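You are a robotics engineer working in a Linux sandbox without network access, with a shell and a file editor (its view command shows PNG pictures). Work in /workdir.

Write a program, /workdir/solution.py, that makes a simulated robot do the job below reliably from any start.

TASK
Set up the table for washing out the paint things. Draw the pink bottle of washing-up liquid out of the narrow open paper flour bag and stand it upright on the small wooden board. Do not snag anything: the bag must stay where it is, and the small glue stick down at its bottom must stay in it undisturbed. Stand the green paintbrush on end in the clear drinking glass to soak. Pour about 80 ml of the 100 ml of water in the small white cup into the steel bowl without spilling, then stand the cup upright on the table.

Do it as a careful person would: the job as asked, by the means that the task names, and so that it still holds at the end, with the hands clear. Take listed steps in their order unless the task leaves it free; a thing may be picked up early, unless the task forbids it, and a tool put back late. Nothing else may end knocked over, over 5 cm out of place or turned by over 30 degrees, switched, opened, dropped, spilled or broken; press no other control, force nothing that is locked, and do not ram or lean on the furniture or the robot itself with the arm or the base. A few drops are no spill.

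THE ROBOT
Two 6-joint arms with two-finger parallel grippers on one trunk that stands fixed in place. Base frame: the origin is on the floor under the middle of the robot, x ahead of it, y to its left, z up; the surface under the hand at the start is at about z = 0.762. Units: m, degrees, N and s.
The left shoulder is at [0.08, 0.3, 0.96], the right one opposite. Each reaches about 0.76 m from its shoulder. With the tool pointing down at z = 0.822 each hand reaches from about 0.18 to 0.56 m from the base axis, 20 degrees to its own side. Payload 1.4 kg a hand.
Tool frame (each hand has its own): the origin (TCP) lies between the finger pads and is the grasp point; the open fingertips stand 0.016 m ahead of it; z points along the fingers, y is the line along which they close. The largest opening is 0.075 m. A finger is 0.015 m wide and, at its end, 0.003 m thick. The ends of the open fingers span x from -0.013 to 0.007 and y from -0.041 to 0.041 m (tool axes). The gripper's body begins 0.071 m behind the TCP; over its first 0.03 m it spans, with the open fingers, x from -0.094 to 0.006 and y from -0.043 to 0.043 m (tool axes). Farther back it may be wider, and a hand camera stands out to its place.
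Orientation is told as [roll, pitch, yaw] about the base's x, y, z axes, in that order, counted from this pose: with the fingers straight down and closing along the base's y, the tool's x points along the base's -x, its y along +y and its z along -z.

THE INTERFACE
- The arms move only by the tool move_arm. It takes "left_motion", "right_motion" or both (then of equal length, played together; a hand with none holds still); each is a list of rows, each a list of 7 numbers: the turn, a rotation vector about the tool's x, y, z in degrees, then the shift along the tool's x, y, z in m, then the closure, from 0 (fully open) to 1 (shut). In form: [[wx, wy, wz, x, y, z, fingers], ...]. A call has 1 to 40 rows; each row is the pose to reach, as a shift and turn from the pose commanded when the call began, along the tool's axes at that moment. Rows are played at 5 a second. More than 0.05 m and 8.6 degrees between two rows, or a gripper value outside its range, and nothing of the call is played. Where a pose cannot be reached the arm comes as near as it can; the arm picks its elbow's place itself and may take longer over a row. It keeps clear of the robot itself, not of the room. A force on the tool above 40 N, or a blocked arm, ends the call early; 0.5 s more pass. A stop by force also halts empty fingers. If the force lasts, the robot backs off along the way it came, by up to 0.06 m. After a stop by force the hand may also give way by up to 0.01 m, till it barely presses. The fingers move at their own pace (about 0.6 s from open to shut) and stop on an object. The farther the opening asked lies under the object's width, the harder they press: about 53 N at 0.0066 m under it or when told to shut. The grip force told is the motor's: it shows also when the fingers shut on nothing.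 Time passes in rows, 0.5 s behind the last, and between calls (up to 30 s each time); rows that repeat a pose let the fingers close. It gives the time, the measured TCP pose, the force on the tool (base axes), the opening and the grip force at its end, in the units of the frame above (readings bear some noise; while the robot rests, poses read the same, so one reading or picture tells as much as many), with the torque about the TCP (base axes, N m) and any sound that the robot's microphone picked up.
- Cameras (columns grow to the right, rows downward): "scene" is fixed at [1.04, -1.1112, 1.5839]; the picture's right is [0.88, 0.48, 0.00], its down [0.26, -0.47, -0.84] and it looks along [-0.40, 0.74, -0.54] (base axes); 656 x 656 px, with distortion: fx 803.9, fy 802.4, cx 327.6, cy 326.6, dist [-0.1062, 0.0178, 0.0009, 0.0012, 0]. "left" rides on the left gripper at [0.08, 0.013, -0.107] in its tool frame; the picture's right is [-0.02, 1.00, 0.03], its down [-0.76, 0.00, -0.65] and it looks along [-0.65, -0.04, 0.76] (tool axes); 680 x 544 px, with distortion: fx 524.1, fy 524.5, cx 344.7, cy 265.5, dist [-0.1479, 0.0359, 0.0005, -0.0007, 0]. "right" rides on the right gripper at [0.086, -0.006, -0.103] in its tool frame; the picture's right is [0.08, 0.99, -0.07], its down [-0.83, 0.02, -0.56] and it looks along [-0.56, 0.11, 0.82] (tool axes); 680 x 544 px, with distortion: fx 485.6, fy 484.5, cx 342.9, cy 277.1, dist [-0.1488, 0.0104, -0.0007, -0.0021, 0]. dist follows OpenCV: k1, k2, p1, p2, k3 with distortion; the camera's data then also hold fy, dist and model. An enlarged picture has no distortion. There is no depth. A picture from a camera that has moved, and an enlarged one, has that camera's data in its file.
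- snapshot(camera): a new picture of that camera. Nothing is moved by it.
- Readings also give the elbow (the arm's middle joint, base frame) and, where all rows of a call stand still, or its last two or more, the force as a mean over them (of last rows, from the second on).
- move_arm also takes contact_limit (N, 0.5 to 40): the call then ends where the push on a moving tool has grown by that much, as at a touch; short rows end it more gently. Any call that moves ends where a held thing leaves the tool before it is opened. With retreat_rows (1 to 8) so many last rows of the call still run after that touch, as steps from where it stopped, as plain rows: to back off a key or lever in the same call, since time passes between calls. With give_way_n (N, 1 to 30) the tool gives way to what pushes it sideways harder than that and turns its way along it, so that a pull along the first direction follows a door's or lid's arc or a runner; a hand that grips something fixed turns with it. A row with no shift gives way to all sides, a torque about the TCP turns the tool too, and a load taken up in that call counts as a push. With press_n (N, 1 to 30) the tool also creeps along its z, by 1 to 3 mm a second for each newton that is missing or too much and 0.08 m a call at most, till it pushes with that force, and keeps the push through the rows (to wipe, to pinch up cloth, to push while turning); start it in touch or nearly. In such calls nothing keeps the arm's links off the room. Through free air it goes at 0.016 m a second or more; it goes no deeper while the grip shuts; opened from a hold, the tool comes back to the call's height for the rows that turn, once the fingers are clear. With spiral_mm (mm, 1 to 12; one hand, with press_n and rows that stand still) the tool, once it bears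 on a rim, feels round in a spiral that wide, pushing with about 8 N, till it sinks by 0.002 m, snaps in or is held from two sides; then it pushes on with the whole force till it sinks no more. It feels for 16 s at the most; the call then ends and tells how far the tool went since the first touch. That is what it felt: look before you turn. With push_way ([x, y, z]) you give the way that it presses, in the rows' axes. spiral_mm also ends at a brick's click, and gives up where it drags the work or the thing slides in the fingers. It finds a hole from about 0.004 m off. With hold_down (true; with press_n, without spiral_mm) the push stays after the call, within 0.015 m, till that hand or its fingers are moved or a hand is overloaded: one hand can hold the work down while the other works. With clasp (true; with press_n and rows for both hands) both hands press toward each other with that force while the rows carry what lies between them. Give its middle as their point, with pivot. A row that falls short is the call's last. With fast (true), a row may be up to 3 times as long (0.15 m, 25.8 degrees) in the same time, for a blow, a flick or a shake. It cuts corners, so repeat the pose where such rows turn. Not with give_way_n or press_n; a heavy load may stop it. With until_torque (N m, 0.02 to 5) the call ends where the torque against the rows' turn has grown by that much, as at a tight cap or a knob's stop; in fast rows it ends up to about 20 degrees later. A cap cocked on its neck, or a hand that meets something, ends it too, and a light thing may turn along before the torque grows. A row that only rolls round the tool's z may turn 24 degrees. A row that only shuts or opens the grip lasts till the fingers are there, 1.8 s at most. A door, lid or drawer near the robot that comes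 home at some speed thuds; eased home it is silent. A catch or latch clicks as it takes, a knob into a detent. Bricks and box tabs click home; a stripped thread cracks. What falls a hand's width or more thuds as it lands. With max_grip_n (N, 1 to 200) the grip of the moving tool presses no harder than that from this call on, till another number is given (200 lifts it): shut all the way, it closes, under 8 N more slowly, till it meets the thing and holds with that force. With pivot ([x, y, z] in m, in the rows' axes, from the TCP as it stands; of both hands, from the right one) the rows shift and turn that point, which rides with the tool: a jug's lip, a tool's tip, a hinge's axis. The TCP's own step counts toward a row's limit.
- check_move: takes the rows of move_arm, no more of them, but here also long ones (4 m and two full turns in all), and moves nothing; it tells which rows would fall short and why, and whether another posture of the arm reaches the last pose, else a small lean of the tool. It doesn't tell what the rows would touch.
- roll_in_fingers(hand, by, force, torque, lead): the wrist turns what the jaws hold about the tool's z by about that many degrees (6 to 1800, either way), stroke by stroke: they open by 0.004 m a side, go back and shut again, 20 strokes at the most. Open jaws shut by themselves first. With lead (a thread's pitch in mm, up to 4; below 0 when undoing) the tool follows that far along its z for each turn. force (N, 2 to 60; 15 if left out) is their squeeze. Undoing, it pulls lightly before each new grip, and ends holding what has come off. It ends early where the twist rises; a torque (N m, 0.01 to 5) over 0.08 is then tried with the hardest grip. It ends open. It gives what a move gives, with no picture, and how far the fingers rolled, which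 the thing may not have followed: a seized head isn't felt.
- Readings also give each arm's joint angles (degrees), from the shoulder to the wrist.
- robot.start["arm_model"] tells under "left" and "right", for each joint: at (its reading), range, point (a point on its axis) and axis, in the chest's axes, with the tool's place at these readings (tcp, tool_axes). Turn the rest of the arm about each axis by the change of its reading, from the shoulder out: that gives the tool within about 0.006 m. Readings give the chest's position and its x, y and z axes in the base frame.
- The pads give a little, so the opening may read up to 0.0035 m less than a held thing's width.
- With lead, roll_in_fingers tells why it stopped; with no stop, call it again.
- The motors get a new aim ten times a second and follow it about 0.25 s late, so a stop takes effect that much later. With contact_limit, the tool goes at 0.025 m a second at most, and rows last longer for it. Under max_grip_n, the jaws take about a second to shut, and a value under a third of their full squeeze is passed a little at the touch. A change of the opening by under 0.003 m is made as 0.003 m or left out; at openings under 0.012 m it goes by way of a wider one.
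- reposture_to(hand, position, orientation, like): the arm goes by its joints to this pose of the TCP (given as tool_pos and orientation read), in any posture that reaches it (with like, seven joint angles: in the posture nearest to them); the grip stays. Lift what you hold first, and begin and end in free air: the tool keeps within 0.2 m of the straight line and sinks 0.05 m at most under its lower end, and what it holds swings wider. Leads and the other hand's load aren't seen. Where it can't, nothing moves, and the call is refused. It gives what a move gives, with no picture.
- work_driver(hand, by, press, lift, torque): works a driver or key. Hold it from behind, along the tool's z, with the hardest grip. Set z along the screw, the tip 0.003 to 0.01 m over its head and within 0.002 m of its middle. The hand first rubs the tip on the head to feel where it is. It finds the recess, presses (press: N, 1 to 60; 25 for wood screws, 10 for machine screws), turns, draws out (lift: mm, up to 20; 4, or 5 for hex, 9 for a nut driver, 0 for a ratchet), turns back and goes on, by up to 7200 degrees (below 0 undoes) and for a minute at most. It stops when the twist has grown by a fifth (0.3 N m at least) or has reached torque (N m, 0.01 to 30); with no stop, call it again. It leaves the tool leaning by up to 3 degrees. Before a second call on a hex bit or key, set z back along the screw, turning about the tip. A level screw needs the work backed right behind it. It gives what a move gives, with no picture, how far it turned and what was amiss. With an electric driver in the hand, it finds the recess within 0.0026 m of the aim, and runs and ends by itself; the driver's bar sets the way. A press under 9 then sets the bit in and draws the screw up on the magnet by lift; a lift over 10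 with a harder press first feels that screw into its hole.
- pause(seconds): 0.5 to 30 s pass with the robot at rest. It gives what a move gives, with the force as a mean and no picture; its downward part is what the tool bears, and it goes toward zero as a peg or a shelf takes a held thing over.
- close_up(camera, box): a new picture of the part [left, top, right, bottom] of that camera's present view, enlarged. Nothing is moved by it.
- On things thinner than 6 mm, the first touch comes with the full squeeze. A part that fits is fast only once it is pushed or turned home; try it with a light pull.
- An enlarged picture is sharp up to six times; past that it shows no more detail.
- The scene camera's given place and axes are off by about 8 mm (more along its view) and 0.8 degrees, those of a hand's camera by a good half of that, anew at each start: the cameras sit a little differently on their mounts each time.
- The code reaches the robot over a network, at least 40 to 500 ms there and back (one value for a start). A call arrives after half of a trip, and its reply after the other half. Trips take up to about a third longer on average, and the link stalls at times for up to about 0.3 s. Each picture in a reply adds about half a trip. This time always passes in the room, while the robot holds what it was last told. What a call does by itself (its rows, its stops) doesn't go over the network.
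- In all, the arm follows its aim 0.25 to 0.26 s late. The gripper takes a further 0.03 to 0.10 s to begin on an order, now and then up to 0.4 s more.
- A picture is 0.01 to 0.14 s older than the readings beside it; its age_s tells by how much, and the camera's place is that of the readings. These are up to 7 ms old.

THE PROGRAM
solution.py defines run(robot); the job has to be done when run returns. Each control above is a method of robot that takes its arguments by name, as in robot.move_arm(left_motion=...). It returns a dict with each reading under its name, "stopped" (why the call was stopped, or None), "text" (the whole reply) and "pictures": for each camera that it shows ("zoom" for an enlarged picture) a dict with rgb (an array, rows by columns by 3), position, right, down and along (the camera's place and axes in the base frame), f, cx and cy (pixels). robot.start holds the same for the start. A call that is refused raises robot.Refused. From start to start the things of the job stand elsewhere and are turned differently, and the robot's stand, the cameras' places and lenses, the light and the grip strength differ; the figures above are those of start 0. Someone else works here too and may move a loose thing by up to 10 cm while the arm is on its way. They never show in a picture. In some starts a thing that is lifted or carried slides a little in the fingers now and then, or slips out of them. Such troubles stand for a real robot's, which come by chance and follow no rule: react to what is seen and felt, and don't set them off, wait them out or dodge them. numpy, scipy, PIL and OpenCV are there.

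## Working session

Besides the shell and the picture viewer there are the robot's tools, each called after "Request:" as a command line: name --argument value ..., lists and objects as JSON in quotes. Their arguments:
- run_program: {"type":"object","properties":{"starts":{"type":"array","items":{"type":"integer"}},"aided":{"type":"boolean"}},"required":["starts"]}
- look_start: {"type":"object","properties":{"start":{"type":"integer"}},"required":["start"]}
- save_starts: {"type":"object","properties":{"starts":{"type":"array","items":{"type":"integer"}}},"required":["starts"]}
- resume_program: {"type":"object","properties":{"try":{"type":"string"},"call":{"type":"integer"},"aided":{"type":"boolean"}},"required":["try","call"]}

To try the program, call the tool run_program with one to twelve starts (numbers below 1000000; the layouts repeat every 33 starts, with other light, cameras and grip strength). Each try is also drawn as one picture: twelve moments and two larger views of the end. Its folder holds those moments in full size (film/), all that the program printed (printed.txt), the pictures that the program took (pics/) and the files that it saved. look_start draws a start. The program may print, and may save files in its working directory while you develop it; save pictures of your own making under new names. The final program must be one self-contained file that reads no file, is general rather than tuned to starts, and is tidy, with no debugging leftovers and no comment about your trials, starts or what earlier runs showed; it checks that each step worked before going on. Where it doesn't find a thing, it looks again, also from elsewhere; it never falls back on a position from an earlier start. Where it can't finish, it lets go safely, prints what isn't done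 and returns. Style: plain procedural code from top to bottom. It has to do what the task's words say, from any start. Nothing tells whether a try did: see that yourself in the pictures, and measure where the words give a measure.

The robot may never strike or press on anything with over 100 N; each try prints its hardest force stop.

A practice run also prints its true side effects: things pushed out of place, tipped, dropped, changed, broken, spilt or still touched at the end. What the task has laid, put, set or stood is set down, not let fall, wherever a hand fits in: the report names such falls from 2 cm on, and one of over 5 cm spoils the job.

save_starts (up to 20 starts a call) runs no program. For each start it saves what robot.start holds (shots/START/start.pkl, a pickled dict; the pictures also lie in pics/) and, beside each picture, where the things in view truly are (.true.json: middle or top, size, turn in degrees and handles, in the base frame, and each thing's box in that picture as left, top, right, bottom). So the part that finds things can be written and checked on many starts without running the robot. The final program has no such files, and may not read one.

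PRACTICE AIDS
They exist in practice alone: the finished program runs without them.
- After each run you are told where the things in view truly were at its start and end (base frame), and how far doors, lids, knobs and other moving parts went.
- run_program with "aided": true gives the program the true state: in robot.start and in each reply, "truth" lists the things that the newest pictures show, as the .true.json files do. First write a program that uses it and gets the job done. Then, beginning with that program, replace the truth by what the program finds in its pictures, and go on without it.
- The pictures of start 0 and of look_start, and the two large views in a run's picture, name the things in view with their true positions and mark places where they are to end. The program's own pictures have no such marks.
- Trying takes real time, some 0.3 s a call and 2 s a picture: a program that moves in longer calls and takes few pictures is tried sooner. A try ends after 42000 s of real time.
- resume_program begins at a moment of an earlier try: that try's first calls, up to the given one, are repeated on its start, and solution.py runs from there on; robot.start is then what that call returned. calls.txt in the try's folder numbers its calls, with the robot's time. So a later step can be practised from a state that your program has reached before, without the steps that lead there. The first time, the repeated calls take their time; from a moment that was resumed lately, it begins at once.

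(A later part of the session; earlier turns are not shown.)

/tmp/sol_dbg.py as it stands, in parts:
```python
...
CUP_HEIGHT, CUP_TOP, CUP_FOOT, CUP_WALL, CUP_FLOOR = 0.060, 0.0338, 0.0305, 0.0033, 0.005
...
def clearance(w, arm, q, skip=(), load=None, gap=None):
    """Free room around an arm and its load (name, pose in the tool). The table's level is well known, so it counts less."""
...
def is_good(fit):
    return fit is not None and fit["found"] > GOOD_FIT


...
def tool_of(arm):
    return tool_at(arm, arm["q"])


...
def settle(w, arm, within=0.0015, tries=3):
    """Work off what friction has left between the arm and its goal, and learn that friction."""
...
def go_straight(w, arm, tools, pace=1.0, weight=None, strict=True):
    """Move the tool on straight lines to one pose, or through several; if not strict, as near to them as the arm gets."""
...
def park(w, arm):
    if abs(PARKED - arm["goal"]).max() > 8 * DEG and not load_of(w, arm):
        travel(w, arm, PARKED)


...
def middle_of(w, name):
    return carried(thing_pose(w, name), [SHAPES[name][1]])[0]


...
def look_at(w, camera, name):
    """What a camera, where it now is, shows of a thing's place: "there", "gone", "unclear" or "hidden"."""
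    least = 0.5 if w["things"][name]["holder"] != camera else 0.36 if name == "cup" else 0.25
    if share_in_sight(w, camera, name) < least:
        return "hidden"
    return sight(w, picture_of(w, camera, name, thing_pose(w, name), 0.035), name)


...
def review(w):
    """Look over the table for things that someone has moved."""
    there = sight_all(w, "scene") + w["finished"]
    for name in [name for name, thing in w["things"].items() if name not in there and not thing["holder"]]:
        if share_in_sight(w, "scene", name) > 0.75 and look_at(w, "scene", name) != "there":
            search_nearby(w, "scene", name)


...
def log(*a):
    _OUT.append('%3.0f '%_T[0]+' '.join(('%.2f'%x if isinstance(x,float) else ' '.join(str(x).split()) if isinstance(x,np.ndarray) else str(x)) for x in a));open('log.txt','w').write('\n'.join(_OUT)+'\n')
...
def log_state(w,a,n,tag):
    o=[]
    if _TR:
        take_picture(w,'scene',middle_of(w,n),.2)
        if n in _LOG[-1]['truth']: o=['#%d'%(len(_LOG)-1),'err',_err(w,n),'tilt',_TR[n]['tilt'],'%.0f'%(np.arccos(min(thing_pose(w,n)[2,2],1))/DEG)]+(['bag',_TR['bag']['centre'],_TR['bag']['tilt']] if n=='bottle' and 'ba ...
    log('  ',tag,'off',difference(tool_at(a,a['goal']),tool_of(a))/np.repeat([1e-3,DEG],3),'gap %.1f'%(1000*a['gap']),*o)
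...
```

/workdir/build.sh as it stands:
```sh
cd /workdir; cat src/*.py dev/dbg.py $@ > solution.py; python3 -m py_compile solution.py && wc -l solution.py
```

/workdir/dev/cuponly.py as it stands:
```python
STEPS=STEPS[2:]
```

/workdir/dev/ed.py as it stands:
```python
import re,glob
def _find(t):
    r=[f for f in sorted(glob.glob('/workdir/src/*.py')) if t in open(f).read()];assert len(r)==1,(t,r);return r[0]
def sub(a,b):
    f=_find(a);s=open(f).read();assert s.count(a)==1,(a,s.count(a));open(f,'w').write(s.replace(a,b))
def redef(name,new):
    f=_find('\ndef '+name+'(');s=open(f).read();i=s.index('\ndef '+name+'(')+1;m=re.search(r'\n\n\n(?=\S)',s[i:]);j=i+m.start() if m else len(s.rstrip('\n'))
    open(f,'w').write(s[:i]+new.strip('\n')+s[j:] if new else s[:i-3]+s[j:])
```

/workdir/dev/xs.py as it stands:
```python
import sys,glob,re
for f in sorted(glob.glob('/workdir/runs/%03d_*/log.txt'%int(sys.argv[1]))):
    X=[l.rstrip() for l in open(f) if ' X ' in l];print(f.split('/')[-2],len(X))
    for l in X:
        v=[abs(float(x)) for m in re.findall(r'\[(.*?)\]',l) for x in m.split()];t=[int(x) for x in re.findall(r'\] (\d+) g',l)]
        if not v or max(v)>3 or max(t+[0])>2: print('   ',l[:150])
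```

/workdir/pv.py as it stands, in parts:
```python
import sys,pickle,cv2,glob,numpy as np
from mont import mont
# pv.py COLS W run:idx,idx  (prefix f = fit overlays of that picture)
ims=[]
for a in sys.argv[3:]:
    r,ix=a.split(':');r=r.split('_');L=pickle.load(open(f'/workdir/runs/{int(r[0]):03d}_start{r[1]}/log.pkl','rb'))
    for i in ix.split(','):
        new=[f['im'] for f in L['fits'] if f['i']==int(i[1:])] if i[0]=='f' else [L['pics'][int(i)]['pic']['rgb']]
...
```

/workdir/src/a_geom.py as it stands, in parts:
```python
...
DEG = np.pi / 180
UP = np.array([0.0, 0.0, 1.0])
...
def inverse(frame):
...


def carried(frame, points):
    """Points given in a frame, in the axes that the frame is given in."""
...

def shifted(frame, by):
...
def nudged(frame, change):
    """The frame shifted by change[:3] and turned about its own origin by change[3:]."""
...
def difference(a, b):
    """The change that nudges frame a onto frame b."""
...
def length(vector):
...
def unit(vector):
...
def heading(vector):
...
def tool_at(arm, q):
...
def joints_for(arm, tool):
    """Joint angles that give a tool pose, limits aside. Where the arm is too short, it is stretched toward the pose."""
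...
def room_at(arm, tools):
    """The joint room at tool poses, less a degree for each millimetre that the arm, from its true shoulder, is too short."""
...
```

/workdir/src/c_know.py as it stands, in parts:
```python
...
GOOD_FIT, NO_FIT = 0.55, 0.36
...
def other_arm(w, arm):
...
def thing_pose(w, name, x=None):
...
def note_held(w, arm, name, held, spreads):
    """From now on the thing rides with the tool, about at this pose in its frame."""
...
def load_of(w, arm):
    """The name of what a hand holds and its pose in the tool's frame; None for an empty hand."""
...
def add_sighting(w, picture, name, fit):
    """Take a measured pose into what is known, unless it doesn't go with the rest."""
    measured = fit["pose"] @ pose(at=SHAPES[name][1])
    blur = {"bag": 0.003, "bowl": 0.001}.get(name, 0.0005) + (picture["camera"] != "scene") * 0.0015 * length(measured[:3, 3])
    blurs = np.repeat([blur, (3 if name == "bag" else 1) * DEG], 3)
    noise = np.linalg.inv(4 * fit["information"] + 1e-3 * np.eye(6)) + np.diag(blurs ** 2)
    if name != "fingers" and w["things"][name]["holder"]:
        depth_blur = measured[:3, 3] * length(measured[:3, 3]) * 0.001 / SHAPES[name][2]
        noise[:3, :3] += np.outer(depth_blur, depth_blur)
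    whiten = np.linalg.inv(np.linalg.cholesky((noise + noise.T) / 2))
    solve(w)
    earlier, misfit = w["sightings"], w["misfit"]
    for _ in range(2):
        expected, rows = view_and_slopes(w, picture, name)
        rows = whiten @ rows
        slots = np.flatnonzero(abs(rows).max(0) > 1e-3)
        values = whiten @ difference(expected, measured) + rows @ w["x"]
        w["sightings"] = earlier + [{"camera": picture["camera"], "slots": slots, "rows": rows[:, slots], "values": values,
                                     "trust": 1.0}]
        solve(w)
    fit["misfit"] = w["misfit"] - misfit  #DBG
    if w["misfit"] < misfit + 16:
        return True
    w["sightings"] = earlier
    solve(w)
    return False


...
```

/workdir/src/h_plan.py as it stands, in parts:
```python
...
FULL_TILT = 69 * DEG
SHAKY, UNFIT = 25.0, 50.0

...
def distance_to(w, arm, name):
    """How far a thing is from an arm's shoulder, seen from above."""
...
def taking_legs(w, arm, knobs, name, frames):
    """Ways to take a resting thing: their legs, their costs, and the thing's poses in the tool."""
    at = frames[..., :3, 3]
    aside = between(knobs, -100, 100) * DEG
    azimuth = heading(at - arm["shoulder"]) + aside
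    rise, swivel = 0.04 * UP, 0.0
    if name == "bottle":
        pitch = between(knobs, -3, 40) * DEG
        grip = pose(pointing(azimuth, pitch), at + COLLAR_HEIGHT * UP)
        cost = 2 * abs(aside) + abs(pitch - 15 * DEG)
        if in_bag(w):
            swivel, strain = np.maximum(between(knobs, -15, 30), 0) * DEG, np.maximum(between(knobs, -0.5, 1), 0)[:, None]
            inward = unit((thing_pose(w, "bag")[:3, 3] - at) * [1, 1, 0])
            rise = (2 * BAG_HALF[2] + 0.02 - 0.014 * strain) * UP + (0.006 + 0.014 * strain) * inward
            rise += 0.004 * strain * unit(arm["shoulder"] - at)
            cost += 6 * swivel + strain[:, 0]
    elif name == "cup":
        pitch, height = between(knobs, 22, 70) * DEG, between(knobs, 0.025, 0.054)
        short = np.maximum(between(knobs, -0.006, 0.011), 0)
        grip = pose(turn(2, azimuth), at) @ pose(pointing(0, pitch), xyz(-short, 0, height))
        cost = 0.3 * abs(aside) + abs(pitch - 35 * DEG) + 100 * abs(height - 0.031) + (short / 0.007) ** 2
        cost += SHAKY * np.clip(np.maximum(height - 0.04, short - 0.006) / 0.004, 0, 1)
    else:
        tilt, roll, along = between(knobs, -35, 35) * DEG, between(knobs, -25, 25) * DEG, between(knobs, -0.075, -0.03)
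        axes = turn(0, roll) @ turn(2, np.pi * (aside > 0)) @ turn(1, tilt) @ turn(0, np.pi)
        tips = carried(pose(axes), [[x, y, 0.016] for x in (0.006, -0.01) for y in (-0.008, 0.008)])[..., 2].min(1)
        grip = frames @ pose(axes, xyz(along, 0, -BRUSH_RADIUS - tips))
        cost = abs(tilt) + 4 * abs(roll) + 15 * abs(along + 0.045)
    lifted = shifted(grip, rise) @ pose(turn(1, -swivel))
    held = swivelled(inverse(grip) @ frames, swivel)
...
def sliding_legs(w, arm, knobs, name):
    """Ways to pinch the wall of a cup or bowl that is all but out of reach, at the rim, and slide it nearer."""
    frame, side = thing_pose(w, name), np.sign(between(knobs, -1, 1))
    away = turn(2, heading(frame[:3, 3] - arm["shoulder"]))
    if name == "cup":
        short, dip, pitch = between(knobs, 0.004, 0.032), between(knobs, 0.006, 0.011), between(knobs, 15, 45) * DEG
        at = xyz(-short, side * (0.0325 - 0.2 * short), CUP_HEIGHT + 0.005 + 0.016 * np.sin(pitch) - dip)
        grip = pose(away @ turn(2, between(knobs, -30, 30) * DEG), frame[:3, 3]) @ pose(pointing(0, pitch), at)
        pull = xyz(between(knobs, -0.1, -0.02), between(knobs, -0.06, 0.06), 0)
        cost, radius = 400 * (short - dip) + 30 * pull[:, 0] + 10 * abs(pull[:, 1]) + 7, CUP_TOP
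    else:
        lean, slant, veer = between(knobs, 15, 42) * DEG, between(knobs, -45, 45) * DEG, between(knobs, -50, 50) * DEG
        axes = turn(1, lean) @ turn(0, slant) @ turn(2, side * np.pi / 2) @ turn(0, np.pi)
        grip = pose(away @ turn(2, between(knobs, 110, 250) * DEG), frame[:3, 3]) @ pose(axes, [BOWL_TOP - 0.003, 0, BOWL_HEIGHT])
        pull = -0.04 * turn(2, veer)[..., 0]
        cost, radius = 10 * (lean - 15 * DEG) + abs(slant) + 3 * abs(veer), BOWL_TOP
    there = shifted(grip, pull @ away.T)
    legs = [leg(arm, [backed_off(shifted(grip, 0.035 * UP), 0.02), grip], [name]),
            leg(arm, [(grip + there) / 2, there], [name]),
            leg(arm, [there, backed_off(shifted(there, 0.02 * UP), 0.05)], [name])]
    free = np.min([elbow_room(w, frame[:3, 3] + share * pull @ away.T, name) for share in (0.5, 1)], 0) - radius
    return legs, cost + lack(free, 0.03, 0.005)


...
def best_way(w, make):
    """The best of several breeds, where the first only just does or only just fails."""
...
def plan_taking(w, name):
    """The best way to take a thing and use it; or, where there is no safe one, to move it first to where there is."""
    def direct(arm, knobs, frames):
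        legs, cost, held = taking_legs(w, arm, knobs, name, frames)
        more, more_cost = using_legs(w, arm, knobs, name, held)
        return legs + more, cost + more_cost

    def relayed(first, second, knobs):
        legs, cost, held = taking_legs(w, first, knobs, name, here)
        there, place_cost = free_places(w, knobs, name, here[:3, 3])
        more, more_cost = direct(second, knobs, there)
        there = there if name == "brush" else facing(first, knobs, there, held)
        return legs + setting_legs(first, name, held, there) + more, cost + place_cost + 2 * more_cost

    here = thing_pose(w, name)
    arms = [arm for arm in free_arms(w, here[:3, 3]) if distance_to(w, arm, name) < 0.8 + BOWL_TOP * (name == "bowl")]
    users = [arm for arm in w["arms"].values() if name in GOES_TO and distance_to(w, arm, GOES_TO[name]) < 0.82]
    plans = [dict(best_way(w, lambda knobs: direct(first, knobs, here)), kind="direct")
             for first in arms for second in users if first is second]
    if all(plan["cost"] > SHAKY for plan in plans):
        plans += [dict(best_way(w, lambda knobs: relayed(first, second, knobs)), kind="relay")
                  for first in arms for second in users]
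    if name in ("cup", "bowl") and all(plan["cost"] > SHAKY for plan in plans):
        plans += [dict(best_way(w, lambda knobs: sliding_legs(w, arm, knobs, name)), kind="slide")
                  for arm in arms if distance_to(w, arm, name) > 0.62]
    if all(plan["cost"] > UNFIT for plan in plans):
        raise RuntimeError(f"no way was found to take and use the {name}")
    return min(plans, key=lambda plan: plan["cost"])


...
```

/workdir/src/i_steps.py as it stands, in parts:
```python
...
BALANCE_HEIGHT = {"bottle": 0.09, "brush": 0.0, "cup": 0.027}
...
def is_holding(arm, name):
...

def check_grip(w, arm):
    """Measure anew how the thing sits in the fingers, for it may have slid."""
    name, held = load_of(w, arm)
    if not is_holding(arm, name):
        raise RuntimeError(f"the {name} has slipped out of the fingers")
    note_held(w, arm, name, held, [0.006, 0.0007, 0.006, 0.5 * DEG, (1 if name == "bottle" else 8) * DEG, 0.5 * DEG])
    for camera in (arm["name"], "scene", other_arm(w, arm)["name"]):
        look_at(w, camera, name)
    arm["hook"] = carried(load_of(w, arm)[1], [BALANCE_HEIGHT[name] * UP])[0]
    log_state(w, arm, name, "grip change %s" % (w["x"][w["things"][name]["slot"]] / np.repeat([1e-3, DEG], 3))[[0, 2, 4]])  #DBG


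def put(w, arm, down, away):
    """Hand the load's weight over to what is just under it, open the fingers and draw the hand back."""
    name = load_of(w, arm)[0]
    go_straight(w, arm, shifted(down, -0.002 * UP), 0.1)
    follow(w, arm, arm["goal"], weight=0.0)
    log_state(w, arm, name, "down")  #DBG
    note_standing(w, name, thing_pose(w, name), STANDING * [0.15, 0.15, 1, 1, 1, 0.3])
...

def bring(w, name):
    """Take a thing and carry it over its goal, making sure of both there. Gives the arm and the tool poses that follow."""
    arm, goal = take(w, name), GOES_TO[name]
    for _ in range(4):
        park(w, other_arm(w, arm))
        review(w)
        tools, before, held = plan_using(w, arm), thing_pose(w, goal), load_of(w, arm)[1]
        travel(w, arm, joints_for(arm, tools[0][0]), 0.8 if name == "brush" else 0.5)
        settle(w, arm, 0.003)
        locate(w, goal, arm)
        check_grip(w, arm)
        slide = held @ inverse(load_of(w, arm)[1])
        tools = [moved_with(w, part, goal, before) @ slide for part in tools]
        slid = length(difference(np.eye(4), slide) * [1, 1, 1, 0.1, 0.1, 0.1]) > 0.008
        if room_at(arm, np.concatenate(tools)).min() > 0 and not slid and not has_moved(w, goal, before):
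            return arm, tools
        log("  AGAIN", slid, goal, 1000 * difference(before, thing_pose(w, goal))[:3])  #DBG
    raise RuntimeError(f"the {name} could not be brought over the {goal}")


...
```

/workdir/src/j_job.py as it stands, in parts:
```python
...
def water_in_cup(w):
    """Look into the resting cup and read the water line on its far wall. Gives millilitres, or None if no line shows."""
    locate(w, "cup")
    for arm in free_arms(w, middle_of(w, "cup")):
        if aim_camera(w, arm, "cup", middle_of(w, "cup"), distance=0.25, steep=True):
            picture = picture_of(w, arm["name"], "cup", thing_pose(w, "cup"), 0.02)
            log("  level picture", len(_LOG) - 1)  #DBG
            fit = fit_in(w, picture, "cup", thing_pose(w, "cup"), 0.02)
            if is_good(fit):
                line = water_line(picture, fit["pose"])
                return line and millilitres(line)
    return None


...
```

Request:
run_program --starts '[63,45,62,47]' --aided true

```text
start 63: the program ran to its end; ended at 204 s after 140 calls; force stops 0; side effects: paint cup tipped; spilled 99 ml or g; something was spilt; picture: runs/025_start63/film.png
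truly, at the start (base frame, m): washing-up liquid middle [0.549, 0.277, 0.874], turned -86.0 degrees; breakfast board middle [0.407, 0.418, 0.764], turned 167.0 degrees; paintbrush middle [0.352, 0.078, 0.765], turned 160.0 degrees; glass top [0.682, 0.139, 0.767], turned -68.0 degrees; paint cup middle [0.419, -0.179, 0.788], turned 81.0 degrees; steel bowl middle [0.625, -0.119, 0.804], turned 90.0 degrees; bag of flour middle [0.55, 0.262, 0.852], turned -86.0 degrees; glass middle [0.682, 0.139, 0.806], turned -68.0 degrees
truly, at the end (base frame, m): washing-up liquid middle [0.549, 0.277, 0.874], turned -86.0 degrees; breakfast board middle [0.407, 0.418, 0.764], turned 167.0 degrees; paintbrush middle [0.352, 0.078, 0.765], turned 160.0 degrees; glass top [0.682, 0.139, 0.767], turned -68.0 degrees; paint cup middle [0.521, -0.188, 0.79], turned 16.0 degrees; steel bowl middle [0.625, -0.119, 0.804], turned 90.0 degrees; wall table top [1.55, 0.164, 0.758], turned -82.0 degrees; bag of flour middle [0.55, 0.262, 0.852], turned -86.0 degrees

start 45: the program ran to its end; ended at 375 s after 261 calls; force stops 0; side effects: spilled 37 ml or g; something was spilt; picture: runs/025_start45/film.png
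truly, at the start (base frame, m): washing-up liquid middle [0.502, -0.284, 0.88], turned -133.0 degrees; breakfast board middle [0.514, 0.002, 0.77], turned -135.0 degrees; paintbrush middle [0.267, -0.297, 0.771], turned 24.0 degrees; glass top [0.1, -0.636, 0.773], turned -59.0 degrees; paint cup middle [0.51, -0.472, 0.794], turned -154.0 degrees; steel bowl middle [0.284, -0.519, 0.81], turned -134.0 degrees; bag of flour middle [0.492, -0.295, 0.858], turned -133.0 degrees; glass middle [0.1, -0.636, 0.812], turned -59.0 degrees
truly, at the end (base frame, m): washing-up liquid middle [0.512, -0.274, 0.88], turned -125.0 degrees; breakfast board middle [0.514, 0.002, 0.77], turned -135.0 degrees; paintbrush middle [0.267, -0.297, 0.771], turned 24.0 degrees; glass top [0.1, -0.636, 0.773], turned -59.0 degrees; paint cup middle [0.512, -0.414, 0.794], turned 164.0 degrees; steel bowl middle [0.284, -0.519, 0.81], turned -134.0 degrees; wall table top [1.231, -1.065, 0.764], turned -129.0 degrees; bag of flour middle [0.504, -0.286, 0.858], turned -125.0 degrees

start 62: the program ran to its end; ended at 441 s after 268 calls; force stops 0; side effects: spilled 28 ml or g; something was spilt; picture: runs/025_start62/film.png
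truly, at the start (base frame, m): washing-up liquid middle [0.635, 0.021, 0.884], turned -85.0 degrees; breakfast board middle [0.63, 0.195, 0.774], turned -84.0 degrees; paintbrush middle [0.452, -0.129, 0.775], turned 28.0 degrees; paint cup middle [0.567, -0.435, 0.799], turned 19.0 degrees; steel bowl middle [0.831, -0.317, 0.815], turned 50.0 degrees; bag of flour middle [0.637, 0.006, 0.862], turned -85.0 degrees; glass middle [0.747, -0.056, 0.817], turned -61.0 degrees
truly, at the end (base frame, m): washing-up liquid middle [0.635, 0.021, 0.884], turned -85.0 degrees; breakfast board middle [0.63, 0.195, 0.774], turned -84.0 degrees; paintbrush middle [0.452, -0.129, 0.775], turned 28.0 degrees; glass top [0.747, -0.056, 0.777], turned -61.0 degrees; paint cup middle [0.627, -0.348, 0.799], turned 41.0 degrees; steel bowl middle [0.831, -0.317, 0.815], turned 50.0 degrees; wall table top [1.636, -0.057, 0.768], turned -81.0 degrees

start 47: the program ran to its end; ended at 380 s after 269 calls; force stops 0; side effects: none; picture: runs/025_start47/film.png
truly, at the start (base frame, m): washing-up liquid middle [0.513, 0.059, 0.868], turned -93.0 degrees; breakfast board middle [0.461, 0.287, 0.759], turned 77.0 degrees; paintbrush middle [0.393, -0.042, 0.759], turned 67.0 degrees; glass top [0.524, -0.093, 0.762], turned -169.0 degrees; paint cup middle [0.335, -0.27, 0.783], turned -133.0 degrees; steel bowl middle [0.593, -0.335, 0.799], turned 134.0 degrees; glass middle [0.524, -0.093, 0.801], turned -169.0 degrees; bag of flour middle [0.512, 0.044, 0.847], turned -93.0 degrees
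truly, at the end (base frame, m): washing-up liquid middle [0.513, 0.059, 0.868], turned -93.0 degrees; breakfast board middle [0.461, 0.287, 0.759], turned 77.0 degrees; paintbrush middle [0.393, -0.042, 0.759], turned 67.0 degrees; glass top [0.524, -0.093, 0.762], turned -169.0 degrees; paint cup middle [0.366, -0.265, 0.783], turned -153.0 degrees; steel bowl middle [0.593, -0.335, 0.799], turned 134.0 degrees; wall table top [1.557, -0.069, 0.753], turned -89.0 degrees; bag of flour middle [0.512, 0.044, 0.847], turned -93.0 degrees; glass middle [0.524, -0.093, 0.801], turned -169.0 degrees
```

```bash
cd /workdir; python3 dev/xs.py 25
```

```text
025_start45 14
    165 X 4 (0.028, -0.004, 42, 8) g60.5 [-1. -1. 0.] 0 g60.5 [ 0. -1. -0.] 4 g60.5
    207 X 6 (0.028, -0.004, 42, 8) g60.8 [-0. -1. -0.] 1 g60.8 [ 2. -1. -1.] 5 g60.8
    288 X 10 (0.028, -0.004, 42, 8) g60.5 [-0. 1. -0.] 0 g60.5 DROP (stopped in row 9 (right hand): the held thi [-20.6 38.8 135.3]
    314 X 11 (0.028, -0.004, 42, 16) g62.8 [ 1. -3. -1.] 2 g62.8 [ 2. -2. -1.] 5 g62.8
    337 X 12 (0.028, -0.004, 42, 8) g62.8 [ 0. -4. -1.] 2 g62.8 [ -5. -6. -19.] 11 g62.0
    359 X 13 (0.028, -0.004, 42, 16) g60.5 [-1. -3. 1.] 0 g60.5 [-4. 1. -1.] 4 g60.5
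025_start47 14
    156 X 4 (0.028, -0.004, 42, 16) g63.5 [ -3. 3. -40.] 1 g62.6 [ -3. 3. -39.] 1 g62.6
    203 X 6 (0.028, -0.004, 42, 16) g60.8 [ 8. 2. -32.] 2 g62.6 [ 9. 0. -32.] 2 g62.6
    290 X 10 (0.028, -0.004, 42, 16) g60.5 [ 8. 1. -31.] 1 g62.6 [ 8. 1. -31.] 1 g62.6
    312 X 11 (0.028, -0.004, 42, 8) g60.5 [ 12. -1. -40.] 1 g62.6 [ 12. -1. -40.] 1 g62.6
025_start62 14
    133 X 1 (0.028, -0.004, 42, 8) g62.2 [-1. 1. -1.] 1 g62.2 [ 7. 1. -14.] 26 g61.4
    199 X 4 (0.028, -0.004, 42, 16) g60.7 [-0. 1. -1.] 1 g60.7 DROP (stopped in row 7 (right hand): the held thi [ -8.9 31.6 126. ]
    276 X 7 (0.028, -0.004, 42, 8) g60.7 [-0. -0. 1.] 1 g60.7 [ 1. -0. -1.] 5 g60.7
    299 X 8 (0.028, -0.004, 42, 16) g60.7 [ 11. 2. -32.] 12 g62.6 [ 10. 3. -34.] 12 g62.6
    345 X 10 (0.028, -0.004, 42, 16) g60.7 [ 16. 2. -35.] 27 g62.6 [ 16. 3. -35.] 26 g62.6
025_start63 7
     76 X 0 (0.028, -0.004, 42, 16) g60.5 [ 1. 0. -0.] 0 g60.5 [ 1. 1. -1.] 3 g60.3
    100 X 1 (0.028, -0.004, 42, 8) g60.5 [ 4. -1. -37.] 1 g62.7 [ 4. -1. -37.] 1 g62.7
    122 X 2 (0.028, -0.004, 42, 16) g60.6 [-0. 0. -0.] 0 g60.6 DROP (stopped in row 4 (right hand): the held thi [ 3.3 14.2 72.7]
    150 X 3 (0.028, -0.004, 42, 8) g62.9 [0. 4. 0.] 0 g62.9 [1. 3. 1.] 0 g62.9
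    194 X 5 (0.028, -0.004, 42, 8) g61.3 [-0. -0. -1.] 0 g61.3 DROP (stopped in row 11 (right hand): the held th [-19. 49. 156.5]
    201 X tipped
```

```bash
cd /workdir; ./lg 23_50 45 175 all | cut -c1-150 | grep -v "scene \(board\|glass\|brush\|bottle\|bag\)"; echo; ./lg 23_128 40 165 all | cut -c1-150 | grep -v "scene \(board\|glass\|brush\|bottle\|bag\)"
```

```text
 46 plan cup right 12.27 slide [22. 81.3 35.5 -2.7 95.5 2.7]
 71 . 21 right cup 0.84 misfit 2 
 75 . 22 right cup 0.82 misfit 1 
 80 . 23 right cup 0.74 misfit 4 
 81 . 24 right cup 0.76 misfit 2 
 86 . 25 right cup 0.75 misfit 2 
 90 . 26 right cup 0.74 misfit 6 
 90 at wall off [-1.7 -0.5 3.6 0.4 -0.1 0. ] gap 75.1 #27 err [ 0.2 -0.6 1.9] tilt 0 0
 98 pinched off [-2.7 1.4 10.7 -0. -0.2 0.4] gap 2.4 #28 err [13.2 -0.6 1.9] tilt 0 0
111 slid off [ 3.8 4.5 11.2 0.8 -1.7 0. ] gap 2.4 #29 err [10.9 1.4 1.9] tilt 0 0
118 . 30 scene bowl 0.82 misfit 3 
118 . 30 scene cup 0.85 misfit 3 
118 . 32 scene bowl 0.85 misfit 1 
118 . 33 scene cup 0.88 misfit 1 
124 plan cup right 5.84 direct [21. 63.4 69.9 -7.1 84.2 -3.7]
131 . 34 right bowl 0.79 misfit 1 
135 . 35 right board 0.68 misfit 2 
135 . 35 right cup 0.85 misfit 3 
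138 . 36 right cup 0.85 misfit 2 
143 . 37 right cup 0.73 misfit 3 
145 . 38 right cup 0.71 misfit 2 
146 at grip off [ 0.3 0.1 0.5 0.1 -0. 0.1] gap 74.8 #39 err [-1.3 -0.4 2.1] tilt 0 0
152 extra weight 0.07
158 lifted off [ -5.6 -2.2 -11.8 -0.4 1.7 0.2] gap 65.1 #40 err [ 4.6 1.2 28.3] tilt 3 2
158 . 41 right cup poor 0.20
158 grip change [0. 0. 0.] off [ -5.6 -2.2 -11.8 -0.4 1.7 0.2] gap 65.1 #42 err [ 4.6 1.2 28.3] tilt 3 2
158 . 43 scene bowl 0.82 misfit 2 
169 . 44 scene bowl 0.85 misfit 13 
169 . 45 right cup poor 0.42
169 grip change [0. 0. 0.] off [-0.8 0. 1.4 0. 0.3 0. ] gap 65.1 #46 err [ 3.1 -3.5 26.3] tilt 2 0
171 pour psi -55 lip [-35.3 -10.8 123.1] 92.02 grip [ 3.4 -4.2 29.8] pitch 35

 40 plan bowl right 4.81 slide [ -2.8 72.3 36.6 22.1 115.5 64.3]
 44 . 19 right bowl 0.77 misfit 2 
 47 . 20 right bowl 0.78 misfit 0 
 52 . 21 scene bowl 0.80 misfit 1 
 53 . 22 scene bowl 0.81 misfit 6 
 58 . 23 scene bowl 0.81 misfit 6 
 62 . 24 scene bowl 0.82 misfit 2 
 62 at wall off [-0.1 0.9 -2.7 0.1 -0. 0. ] gap 74.9 #25 err [-2.2 -3.4 0.1] tilt 0 0
 70 pinched off [-5.7 -0.4 -9.4 -0.6 2.2 0.6] gap 4.4 #26 err [-8.2 10.6 -6.9] tilt 10 0
 77 slid off [ -7.1 -6.7 -11.3 -0.3 2.5 -0.1] gap 4.2 #27 err [-7.9 0.3 -6.9] tilt 10 0
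 82 . 28 scene bowl 0.84 misfit 6 
 82 . 28 scene cup 0.86 misfit 2 
 82 . 30 scene bowl 0.85 misfit 6 
 82 . 31 scene cup 0.87 misfit 1 
 88 plan cup right 11.12 direct [-15.9 42.3 111.9 -30. 86.4 -2.7]
101 . 32 right bowl 0.80 misfit 3 
104 . 33 right cup 0.82 misfit 1 
107 . 34 right cup 0.77 misfit 2 
112 . 35 right cup 0.73 misfit 1 
117 . 36 right cup 0.72 misfit 2 
118 at grip off [-0.3 0.9 -0.3 -0.3 0.1 -0.1] gap 74.9 #37 err [-2.3 -0.8 0.4] tilt 0 0
124 extra weight -0.20
130 lifted off [-0.4 -0.8 -0.1 0.1 -0.1 0.1] gap 62.1 #38 err [-1.3 -1.6 0.6] tilt 0 0
130 . 39 right cup 0.82 misfit 0 
130 . 40 scene cup 0.70 misfit 1 
130 grip change [-0.2 -0.3 0.6] off [-0.4 -0.8 -0.1 0.1 -0.1 0.1] gap 62.1 #41 err [-1.5 -1.5 0.9] tilt 0 1
130 . 42 scene bowl 0.83 misfit 2 
130 . 42 scene cup 0.76 misfit 2 
144 . 44 right bowl 0.59 misfit 6 
144 . 45 right cup 0.84 misfit 0 
144 . 46 scene cup 0.67 misfit 19 REFUSED
144 grip change [-0.6 1.2 0.9] off [-0.4 -0.2 2.9 0. -0.3 0.2] gap 61.4 #47 err [-13.6 -1.5 3.6] tilt 1 1
147 pour psi 67 lip [-72.5 -3.2 164.1] 132.31 grip [-7. 1.8 32.2] pitch 32
152 . 48 right bowl 0.77 misfit 27 REFUSED
152 . 49 scene bowl 0.81 misfit 2 
152 . 50 right cup 0.80 misfit 0 
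152 . 51 scene cup 0.67 misfit 19 REFUSED
152 grip change [ 0.3 -0.1 -0. ] off [-0.2 -0.9 0.4 -0.1 0. -0.2] gap 61.4 #52 err [-16.2 -1.3 3.1] tilt 18 18
162 . 53 right bowl none
162 . 54 scene bowl 0.82 misfit 1 
162 . 55 right cup 0.85 misfit 0 
162 . 56 scene cup 0.69 misfit 17 REFUSED
162 grip change [ 0. 0.2 -0.1] off [ 1.7 -1.3 3.3 -0. -0.8 -0. ] gap 61.4 #57 err [-19.9 -3.5 2.9] tilt 40 40
```

```bash
cd /workdir; python3 pv.py 6 260 23_128:f44,f46,f48 23_50:41,f41,f45; grep -h -E " (left|right) bowl 0" runs/01[6-9]*/log.txt runs/02[0-3]*/log.txt | awk '{k=int($6*20)/20; n[k]++; s[k]+=$8; if($9!="")r[k]++} END{for(k in n) print k,n[k],s[k]/n[k],r[k]+0}' | sort -n; sed -n '/^def measure/,$p' src/b_vision.py
```

```text
0.55 1 6 0
0.6 1 2 0
0.65 10 2.7 0
0.7 44 3.29545 0
0.75 99 2.83838 1
0.8 193 2.1658 1
0.85 64 2.25 1
def measure(picture, name, guess, slack, unhidden, tilt=3 * DEG, least=0.4):
    """Fit a thing's edges near a guessed pose in the camera's axes.

    Gives the pose, the information matrix of a nudge to it, and the share of edge points that were found
    (less if those that run one way are missing); None if less than the least share of the thing is in sight.
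    """
    _, middle, radius = SHAPES[name]
    contrast = CONTRAST.get(name, 15.0)

    def in_sight(frame):
        model = edge_points(name, inverse(frame)[:3, 3])
        points = carried(frame, model[0])
        keep = in_picture(picture, points) & unhidden(points)
        return model[:, keep] if keep.mean() > least else None

    model = in_sight(guess)
    if model is None:
        return None
    view = straight_view(picture, carried(guess, [middle])[0], radius, slack)
    aim = pose(view["axes"])
    first = frame = best_shift(view, inverse(aim) @ guess, model, middle, slack, contrast)
    gradients = slopes(view["rgb"], 0.8)
    offsets = np.arange(-10, 10.1, 0.5)
    prior = np.diag(np.repeat([0.01 + 0.02 * length(guess[:3, 3]), tilt], 3) ** -2.0)
    to_middle = pose(at=middle)
    for width in (4.0, 3.0, 2.5, 2.0, 1.5, 1.2, 1.0, 1.0):
        if width in (4.0, 2.0):
            model = in_sight(aim @ frame)
            if model is None:
                return None
        at, normal = outline_in(view, frame, model)
        strength = edge_strength(gradients, at[:, None] + offsets[:, None] * normal[:, None],
                                 normal[:, None], model[3][:, None], contrast)
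        before, here, after = strength[:, :-2], strength[:, 1:-1], strength[:, 2:]
        peak_at = offsets[1:-1] + 0.25 * np.clip((after - before) / (2 * here - before - after + 1e-6), -1, 1)
        pull = ((here > before) & (here >= after)) * here ** 2 * np.exp(-0.5 * (peak_at / width) ** 2)
        miss = (pull * peak_at).sum(1) / (pull.sum(1) + 1e-9)
        weight = pull.sum(1) / (pull.sum(1) + 0.1)
        trials = nudged(frame @ to_middle, 1e-5 * np.eye(6)) @ inverse(to_middle)
        slope = ((pixels(view, carried(trials, model[0])) - at) * normal).sum(-1).T / 1e-5
        information = slope.T @ (weight[:, None] * slope) / (2.5 * width) ** 2
        drift = difference(first @ to_middle, frame @ to_middle)
        change = np.linalg.solve(information + prior, slope.T @ (weight * miss) / (2.5 * width) ** 2 - prior @ drift)
        frame = nudged(frame @ to_middle, change) @ inverse(to_middle)
    both = np.kron(np.eye(2), view["axes"])
    spare = 3 * np.eye(2)
    by_direction = np.linalg.solve(normal.T @ normal + spare, normal.T @ (weight[:, None] * normal) + spare / 2)
    found = min(weight.mean(), 0.25 + np.linalg.eigvals(by_direction).real.min())
    return {"pose": aim @ frame, "information": both @ information @ both.T, "found": found,
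            "mean": weight.mean(),  #DBG
            "dbg": (view, at, weight), "dbg2": (model, frame, normal, miss, slope),  #DBG
            }
```

View /workdir/v/m.jpg

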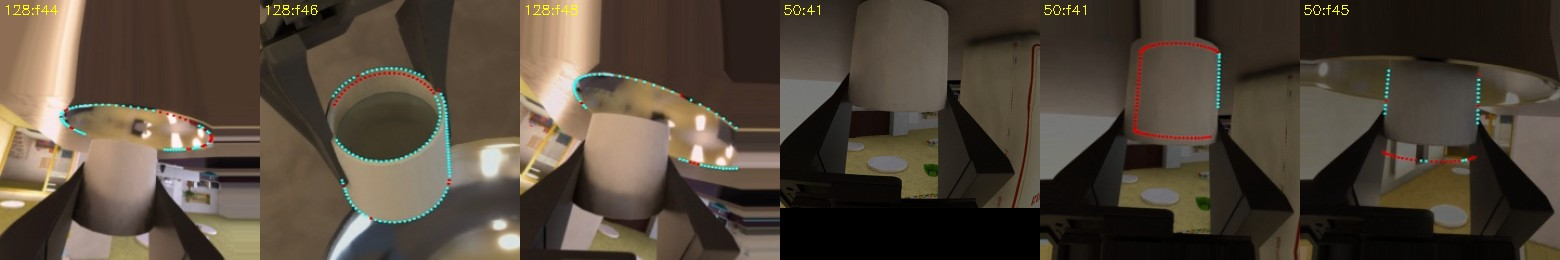

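```bash
cd /workdir; grep -h -E " scene bowl 0" runs/01[6-9]*/log.txt runs/02[0-3]*/log.txt | awk '{k=int($6*20)/20; n[k]++} END{for(k in n) printf "%s:%d ", k,n[k]}'; echo; grep -c "grip change \[0. 0. 0.\]" runs/01[6-9]*/log.txt | grep -v ":0" | cut -c6- | tr '\n' ' '; python3 - <<'E'
exec(open('dev/ed.py').read())
redef('check_grip','''def check_grip(w, arm):
    """Measure anew how the thing sits in the fingers. Where it doesn't show as before, look for it farther down."""
    def shows_at(guess):
        note_held(w, arm, name, guess, [0.006, 0.0007, 0.006, 0.5 * DEG, (1 if name == "bottle" else 8) * DEG, 0.5 * DEG])
        return "there" in [look_at(w, camera, name) for camera in (arm["name"], "scene", other_arm(w, arm)["name"])]

    name, held = load_of(w, arm)
    if not is_holding(arm, name):
        raise RuntimeError(f"the {name} has slipped out of the fingers")
    down = unit(tool_of(arm)[2, :3] * [-1, 0, -1])
    if not any(shows_at(shifted(held, slid * down)) for slid in ([0] if name == "bottle" else [0, 0.018, 0.033])):
        note_held(w, arm, name, held, [0.001] * 3 + [DEG] * 3)
    for _ in range(2):
        if length(w["x"][w["things"][name]["slot"][:3]]) > 0.005:
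            shows_at(load_of(w, arm)[1])
    arm["hook"] = carried(load_of(w, arm)[1], [BALANCE_HEIGHT[name] * UP])[0]
    log_state(w, arm, name, "grip change %s" % (difference(np.eye(4), load_of(w, arm)[1] @ inverse(held)) / np.repeat([1e-3, DEG], 3))[[0, 2, 4]])  #DBG
''')
sub('''def bring(w, name):''','''def carry_low(w, arm, toward):
    """Carry the cup straight toward a point, just over the table, for as long as the way is clear there."""
    here, at = tool_at(arm, arm["goal"]), thing_pose(w, "cup")[:3, 3]
    swing = heading(toward - arm["shoulder"]) - heading(at - arm["shoulder"])
    line = nudged(here, np.linspace(0.04, 1, 25)[:, None] * np.r_[(toward - at)[:2], 0, 0, 0, swing])
    clear = (clearance(w, arm, joints_for(arm, line), load=load_of(w, arm)) > 0.024) & (room_at(arm, line) > 8 * DEG)
    if clear[:3].all():
        go_straight(w, arm, line[np.cumprod(clear).sum() - 1], 0.3)
        log("  low", np.cumprod(clear).sum(), 1000 * (tool_of(arm) - here)[:3, 3])  #DBG
        settle(w, arm, 0.003, 1)
        check_grip(w, arm)
    if inverse(load_of(w, arm)[1])[2, 3] > CUP_HEIGHT + 0.005:
        raise RuntimeError("the cup has slid too far in the fingers")


def bring(w, name):''')
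sub('''    for _ in range(4):
        park(w, other_arm(w, arm))
        review(w)
''','''    park(w, other_arm(w, arm))
    for first in (True, False, False, False):
        review(w)
        if first and name == "cup":
            carry_low(w, arm, middle_of(w, goal))
''')
sub('''    rise, swivel = 0.04 * UP, 0.0
''','''    rise, swivel = (0.022 if name == "cup" else 0.04) * UP, 0.0
''')
sub('100 * abs(height - 0.031)','50 * abs(height - 0.033)')
sub('np.maximum(height - 0.04, short - 0.006) / 0.004','np.maximum(height - 0.042, short - 0.007) / 0.003')
sub('SHAKY, UNFIT = 25.0, 50.0','AWKWARD, SHAKY, UNFIT = 12.0, 25.0, 50.0')
sub('''    if all(plan["cost"] > SHAKY for plan in plans):''','''    if all(plan["cost"] > AWKWARD for plan in plans):''')
sub('''"bowl") and all(plan["cost"] > SHAKY for plan in plans):''','''"bowl") and all(plan["cost"] > AWKWARD for plan in plans):''')
sub('cost + place_cost + 2 * more_cost','cost + place_cost + 2 * more_cost + SHAKY * (name != "cup")')
sub('pull = -0.04 * turn','pull = -0.045 * turn')
sub('''    if is_good(fit):
        return "there" if''','''    if is_good(fit) and (name != "bowl" or fit["found"] > GOOD_FIT + 0.08):
        return "there" if''')
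sub('''    if name != "fingers" and w["things"][name]["holder"]:
''','''    is_held = name != "fingers" and w["things"][name]["holder"]
    if is_held:
''')
sub('if w["misfit"] < misfit + 16:','if w["misfit"] < misfit + (22 if is_held else 16):')
E
bash build.sh dev/cuponly.py; python3 /tmp/b.py 0 9 13 27 > v/a.txt & python3 /tmp/b.py 17 29 31 5 > v/b.txt; wait; cat v/a.txt v/b.txt
```

```text
0.8:317 0.75:14 0.85:373 
016_start34/log.txt:2 016_start36/log.txt:1 016_start41/log.txt:2 016_start44/log.txt:1 016_start48/log.txt:1 016_start52/log.txt:2 016_start57/log.txt:2 016_start58/log.txt:1 017_start50/log.txt:2 017_start59/log.txt:1 017_start60/log.txt:2 017_start61/log.txt:2 017_start64/log.txt:2 017_start65/log.txt:1 017_start71/log.txt:2 019_start35/log.txt:1 019_start39/log.txt:1 019_start43/log.txt:2 019_start49/log.txt:1 019_start56/log.txt:2 019_start59/log.txt:2 019_start60/log.txt:2 019_start63/log.txt:1 2089 solution.py
 0 BOWL 1.7 [ -1.  69.  37.  32. 111.  43.] at[-76. -74.  92.] lean16 r 5.7 direct p36 z30 sh4 psi-53 off49 h163-122 5s
 9 r 5.3 slide p21 z62 sh32 by[-77. -64.] > r 7.7 direct p32 z36 sh7 psi64 off32 h128-110 132s
13 r 1.8 slide p26 z61 sh32 by[-100.    4.] > r 4.9 direct p38 z33 sh5 psi-53 off37 h111-97 95s
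27 r 6.4 direct p29 z41 sh2 psi-36 off11 h123-114 6s
17 r 15.4 slide p24 z63 sh38 by[-83. -60.] > r 6.5 direct p38 z33 sh7 psi-55 off55 h161-125 21s
29 BOWL 3.8 [ -2.  71.  37.  27. 117.  62.] at[-95. -48.  92.] lean29 r 8.9 direct p36 z31 sh7 psi60 off71 h168-132 9s
31 l 11.0 relay p37 z35 sh1 by[-75. -38.] > r 5.8 direct p33 z38 sh4 psi-48 off46 h156-127 66s
 5 r 12.9 slide p20 z60 sh36 by[-108.   43.] > r 4.0 direct p37 z34 sh5 psi-50 off15 h167-117 10s
```

```bash
cd /workdir; python3 - <<'E'
exec(open('dev/ed.py').read())
sub(' + SHAKY * (name != "cup")','')
s=open('src/h_plan.py').read()
a=s.index('    if all(plan["cost"] > AWKWARD for plan in plans):');b=s.index('    if all(plan["cost"] > UNFIT for plan in plans):\n        raise RuntimeError(f"no way')
s=s[:a]+'''    if name in ("cup", "bowl") and all(plan["cost"] > AWKWARD for plan in plans):
        plans += [dict(best_way(w, lambda knobs: sliding_legs(w, arm, knobs, name)), kind="slide")
                  for arm in arms if distance_to(w, arm, name) > 0.62]
    if all(plan["cost"] > (SHAKY if name == "cup" else UNFIT) for plan in plans):
        plans += [dict(best_way(w, lambda knobs: relayed(first, second, knobs)), kind="relay")
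                  for first in arms for second in users]
'''+s[b:]
open('src/h_plan.py','w').write(s)
E
bash build.sh dev/cuponly.py; python3 /tmp/b.py  9 13 > v/a.txt & python3 /tmp/b.py 31 > v/b.txt; wait; cat v/a.txt v/b.txt
```

```text
2089 solution.py
 9 r 5.2 slide p22 z61 sh32 by[-77. -63.] > r 7.4 direct p33 z39 sh7 psi-59 off51 h159-129 55s
13 r 1.9 slide p26 z61 sh32 by[-100.    8.] > r 4.8 direct p36 z34 sh4 psi50 off45 h157-123 15s
31 r 1.8 slide p25 z61 sh32 by[-86. -51.] > r 4.8 direct p37 z33 sh6 psi54 off37 h153-109 16s
```

Request:
run_program --starts '[42,46,50,63,47,95]' --aided true

```text
start 42: the program ran to its end; ended at 424 s after 232 calls; force stops 0; side effects: spilled 21 ml or g; something was spilt; picture: runs/026_start42/film.png
truly, at the start (base frame, m): washing-up liquid middle [0.618, 0.275, 0.872], turned -87.0 degrees; breakfast board middle [0.615, 0.408, 0.763], turned -80.0 degrees; paintbrush middle [0.491, 0.113, 0.763], turned 29.0 degrees; glass top [0.396, -0.262, 0.766], turned 29.0 degrees; paint cup middle [0.654, 0.15, 0.787], turned -105.0 degrees; steel bowl middle [0.746, -0.103, 0.803], turned 37.0 degrees; glass middle [0.396, -0.262, 0.805], turned 29.0 degrees; bag of flour middle [0.619, 0.26, 0.851], turned -87.0 degrees
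truly, at the end (base frame, m): washing-up liquid middle [0.618, 0.275, 0.872], turned -87.0 degrees; breakfast board middle [0.615, 0.408, 0.763], turned -80.0 degrees; paintbrush middle [0.491, 0.114, 0.763], turned 29.0 degrees; glass top [0.396, -0.262, 0.766], turned 29.0 degrees; paint cup middle [0.612, 0.058, 0.787], turned -80.0 degrees; steel bowl middle [0.746, -0.103, 0.803], turned 37.0 degrees; wall table top [1.616, 0.106, 0.757], turned -84.0 degrees; glass middle [0.396, -0.262, 0.805], turned 29.0 degrees; bag of flour middle [0.619, 0.26, 0.851], turned -87.0 degrees
Trouble: the right arm was stopped (stopped in row 8 (right hand): the held thing left the tool; the commanded pose is now the measured one).

start 46: the program ran to its end; ended at 192 s after 130 calls; force stops 0; side effects: none; picture: runs/026_start46/film.png
truly, at the start (base frame, m): washing-up liquid middle [0.577, 0.167, 0.882], turned -44.0 degrees; breakfast board middle [0.452, 0.293, 0.772], turned 140.0 degrees; paintbrush middle [0.457, 0.035, 0.773], turned 89.0 degrees; glass top [0.762, 0.175, 0.775], turned -70.0 degrees; paint cup middle [0.789, -0.332, 0.796], turned 44.0 degrees; steel bowl middle [0.701, -0.078, 0.812], turned -49.0 degrees; bag of flour middle [0.587, 0.157, 0.86], turned -44.0 degrees; glass middle [0.762, 0.175, 0.814], turned -70.0 degrees
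truly, at the end (base frame, m): washing-up liquid middle [0.577, 0.167, 0.882], turned -44.0 degrees; breakfast board middle [0.452, 0.293, 0.772], turned 140.0 degrees; paintbrush middle [0.457, 0.035, 0.773], turned 89.0 degrees; glass top [0.762, 0.175, 0.775], turned -70.0 degrees; paint cup middle [0.779, -0.319, 0.796], turned 51.0 degrees; steel bowl middle [0.701, -0.078, 0.812], turned -49.0 degrees; wall table top [1.365, 0.781, 0.766], turned -40.0 degrees; bag of flour middle [0.587, 0.157, 0.86], turned -44.0 degrees

start 50: the program ran to its end; ended at 224 s after 155 calls; force stops 0; side effects: none; picture: runs/026_start50/film.png
truly, at the start (base frame, m): washing-up liquid middle [0.647, 0.099, 0.869], turned -93.0 degrees; breakfast board middle [0.656, 0.336, 0.759], turned -165.0 degrees; paintbrush middle [0.438, -0.076, 0.76], turned -127.0 degrees; glass top [0.475, -0.41, 0.762], turned -17.0 degrees; paint cup middle [0.763, -0.006, 0.783], turned 94.0 degrees; steel bowl middle [0.754, -0.243, 0.799], turned -17.0 degrees; glass middle [0.475, -0.41, 0.801], turned -17.0 degrees; bag of flour middle [0.646, 0.084, 0.847], turned -93.0 degrees
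truly, at the end (base frame, m): washing-up liquid middle [0.647, 0.099, 0.869], turned -93.0 degrees; breakfast board middle [0.656, 0.336, 0.759], turned -165.0 degrees; paintbrush middle [0.438, -0.076, 0.76], turned -127.0 degrees; glass top [0.475, -0.41, 0.762], turned -17.0 degrees; paint cup middle [0.703, -0.05, 0.783], turned 133.0 degrees; steel bowl middle [0.754, -0.243, 0.799], turned -17.0 degrees; wall table top [1.564, -0.02, 0.753], turned -89.0 degrees; glass middle [0.475, -0.41, 0.801], turned -17.0 degrees

start 63: the program ran to its end; ended at 161 s after 112 calls; force stops 0; side effects: none; picture: runs/026_start63/film.png
truly, at the start (base frame, m): washing-up liquid middle [0.549, 0.277, 0.874], turned -86.0 degrees; breakfast board middle [0.407, 0.418, 0.764], turned 167.0 degrees; paintbrush middle [0.352, 0.078, 0.765], turned 160.0 degrees; glass top [0.682, 0.139, 0.767], turned -68.0 degrees; paint cup middle [0.419, -0.179, 0.788], turned 81.0 degrees; steel bowl middle [0.625, -0.119, 0.804], turned 90.0 degrees; bag of flour middle [0.55, 0.262, 0.852], turned -86.0 degrees; glass middle [0.682, 0.139, 0.806], turned -68.0 degrees
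truly, at the end (base frame, m): washing-up liquid middle [0.549, 0.277, 0.874], turned -86.0 degrees; breakfast board middle [0.407, 0.418, 0.764], turned 167.0 degrees; paintbrush middle [0.352, 0.078, 0.765], turned 160.0 degrees; glass top [0.682, 0.139, 0.767], turned -68.0 degrees; paint cup middle [0.419, -0.175, 0.788], turned 83.0 degrees; steel bowl middle [0.625, -0.119, 0.804], turned 90.0 degrees; wall table top [1.55, 0.164, 0.758], turned -82.0 degrees; bag of flour middle [0.55, 0.262, 0.852], turned -86.0 degrees

start 47: the program ran to its end; ended at 146 s after 109 calls; force stops 0; side effects: none; picture: runs/026_start47/film.png
truly, at the start (base frame, m): washing-up liquid middle [0.513, 0.059, 0.868], turned -93.0 degrees; breakfast board middle [0.461, 0.287, 0.759], turned 77.0 degrees; paintbrush middle [0.393, -0.042, 0.759], turned 67.0 degrees; glass top [0.524, -0.093, 0.762], turned -169.0 degrees; paint cup middle [0.335, -0.27, 0.783], turned -133.0 degrees; steel bowl middle [0.593, -0.335, 0.799], turned 134.0 degrees; glass middle [0.524, -0.093, 0.801], turned -169.0 degrees; bag of flour middle [0.512, 0.044, 0.847], turned -93.0 degrees
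truly, at the end (base frame, m): washing-up liquid middle [0.513, 0.059, 0.868], turned -93.0 degrees; breakfast board middle [0.461, 0.287, 0.759], turned 77.0 degrees; paintbrush middle [0.393, -0.042, 0.759], turned 67.0 degrees; glass top [0.524, -0.093, 0.762], turned -169.0 degrees; paint cup middle [0.335, -0.269, 0.783], turned 116.0 degrees; steel bowl middle [0.593, -0.335, 0.799], turned 134.0 degrees; wall table top [1.557, -0.069, 0.753], turned -89.0 degrees; bag of flour middle [0.512, 0.044, 0.847], turned -93.0 degrees; glass middle [0.524, -0.093, 0.801], turned -169.0 degrees

start 95: the program ran to its end; ended at 279 s after 172 calls; force stops 0; side effects: spilled 6 ml or g; something was spilt; picture: runs/026_start95/film.png
truly, at the start (base frame, m): washing-up liquid middle [0.635, 0.021, 0.884], turned -85.0 degrees; breakfast board middle [0.63, 0.195, 0.774], turned -84.0 degrees; paintbrush middle [0.452, -0.129, 0.775], turned 28.0 degrees; paint cup middle [0.567, -0.435, 0.799], turned 19.0 degrees; steel bowl middle [0.831, -0.317, 0.815], turned 50.0 degrees; bag of flour middle [0.637, 0.006, 0.862], turned -85.0 degrees; glass middle [0.747, -0.056, 0.817], turned -61.0 degrees
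truly, at the end (base frame, m): washing-up liquid middle [0.635, 0.021, 0.884], turned -85.0 degrees; breakfast board middle [0.63, 0.195, 0.774], turned -84.0 degrees; paintbrush middle [0.452, -0.129, 0.775], turned 28.0 degrees; glass top [0.747, -0.056, 0.777], turned -61.0 degrees; paint cup middle [0.566, -0.435, 0.799], turned 24.0 degrees; steel bowl middle [0.798, -0.328, 0.815], turned 39.0 degrees; wall table top [1.636, -0.057, 0.768], turned -81.0 degrees
```

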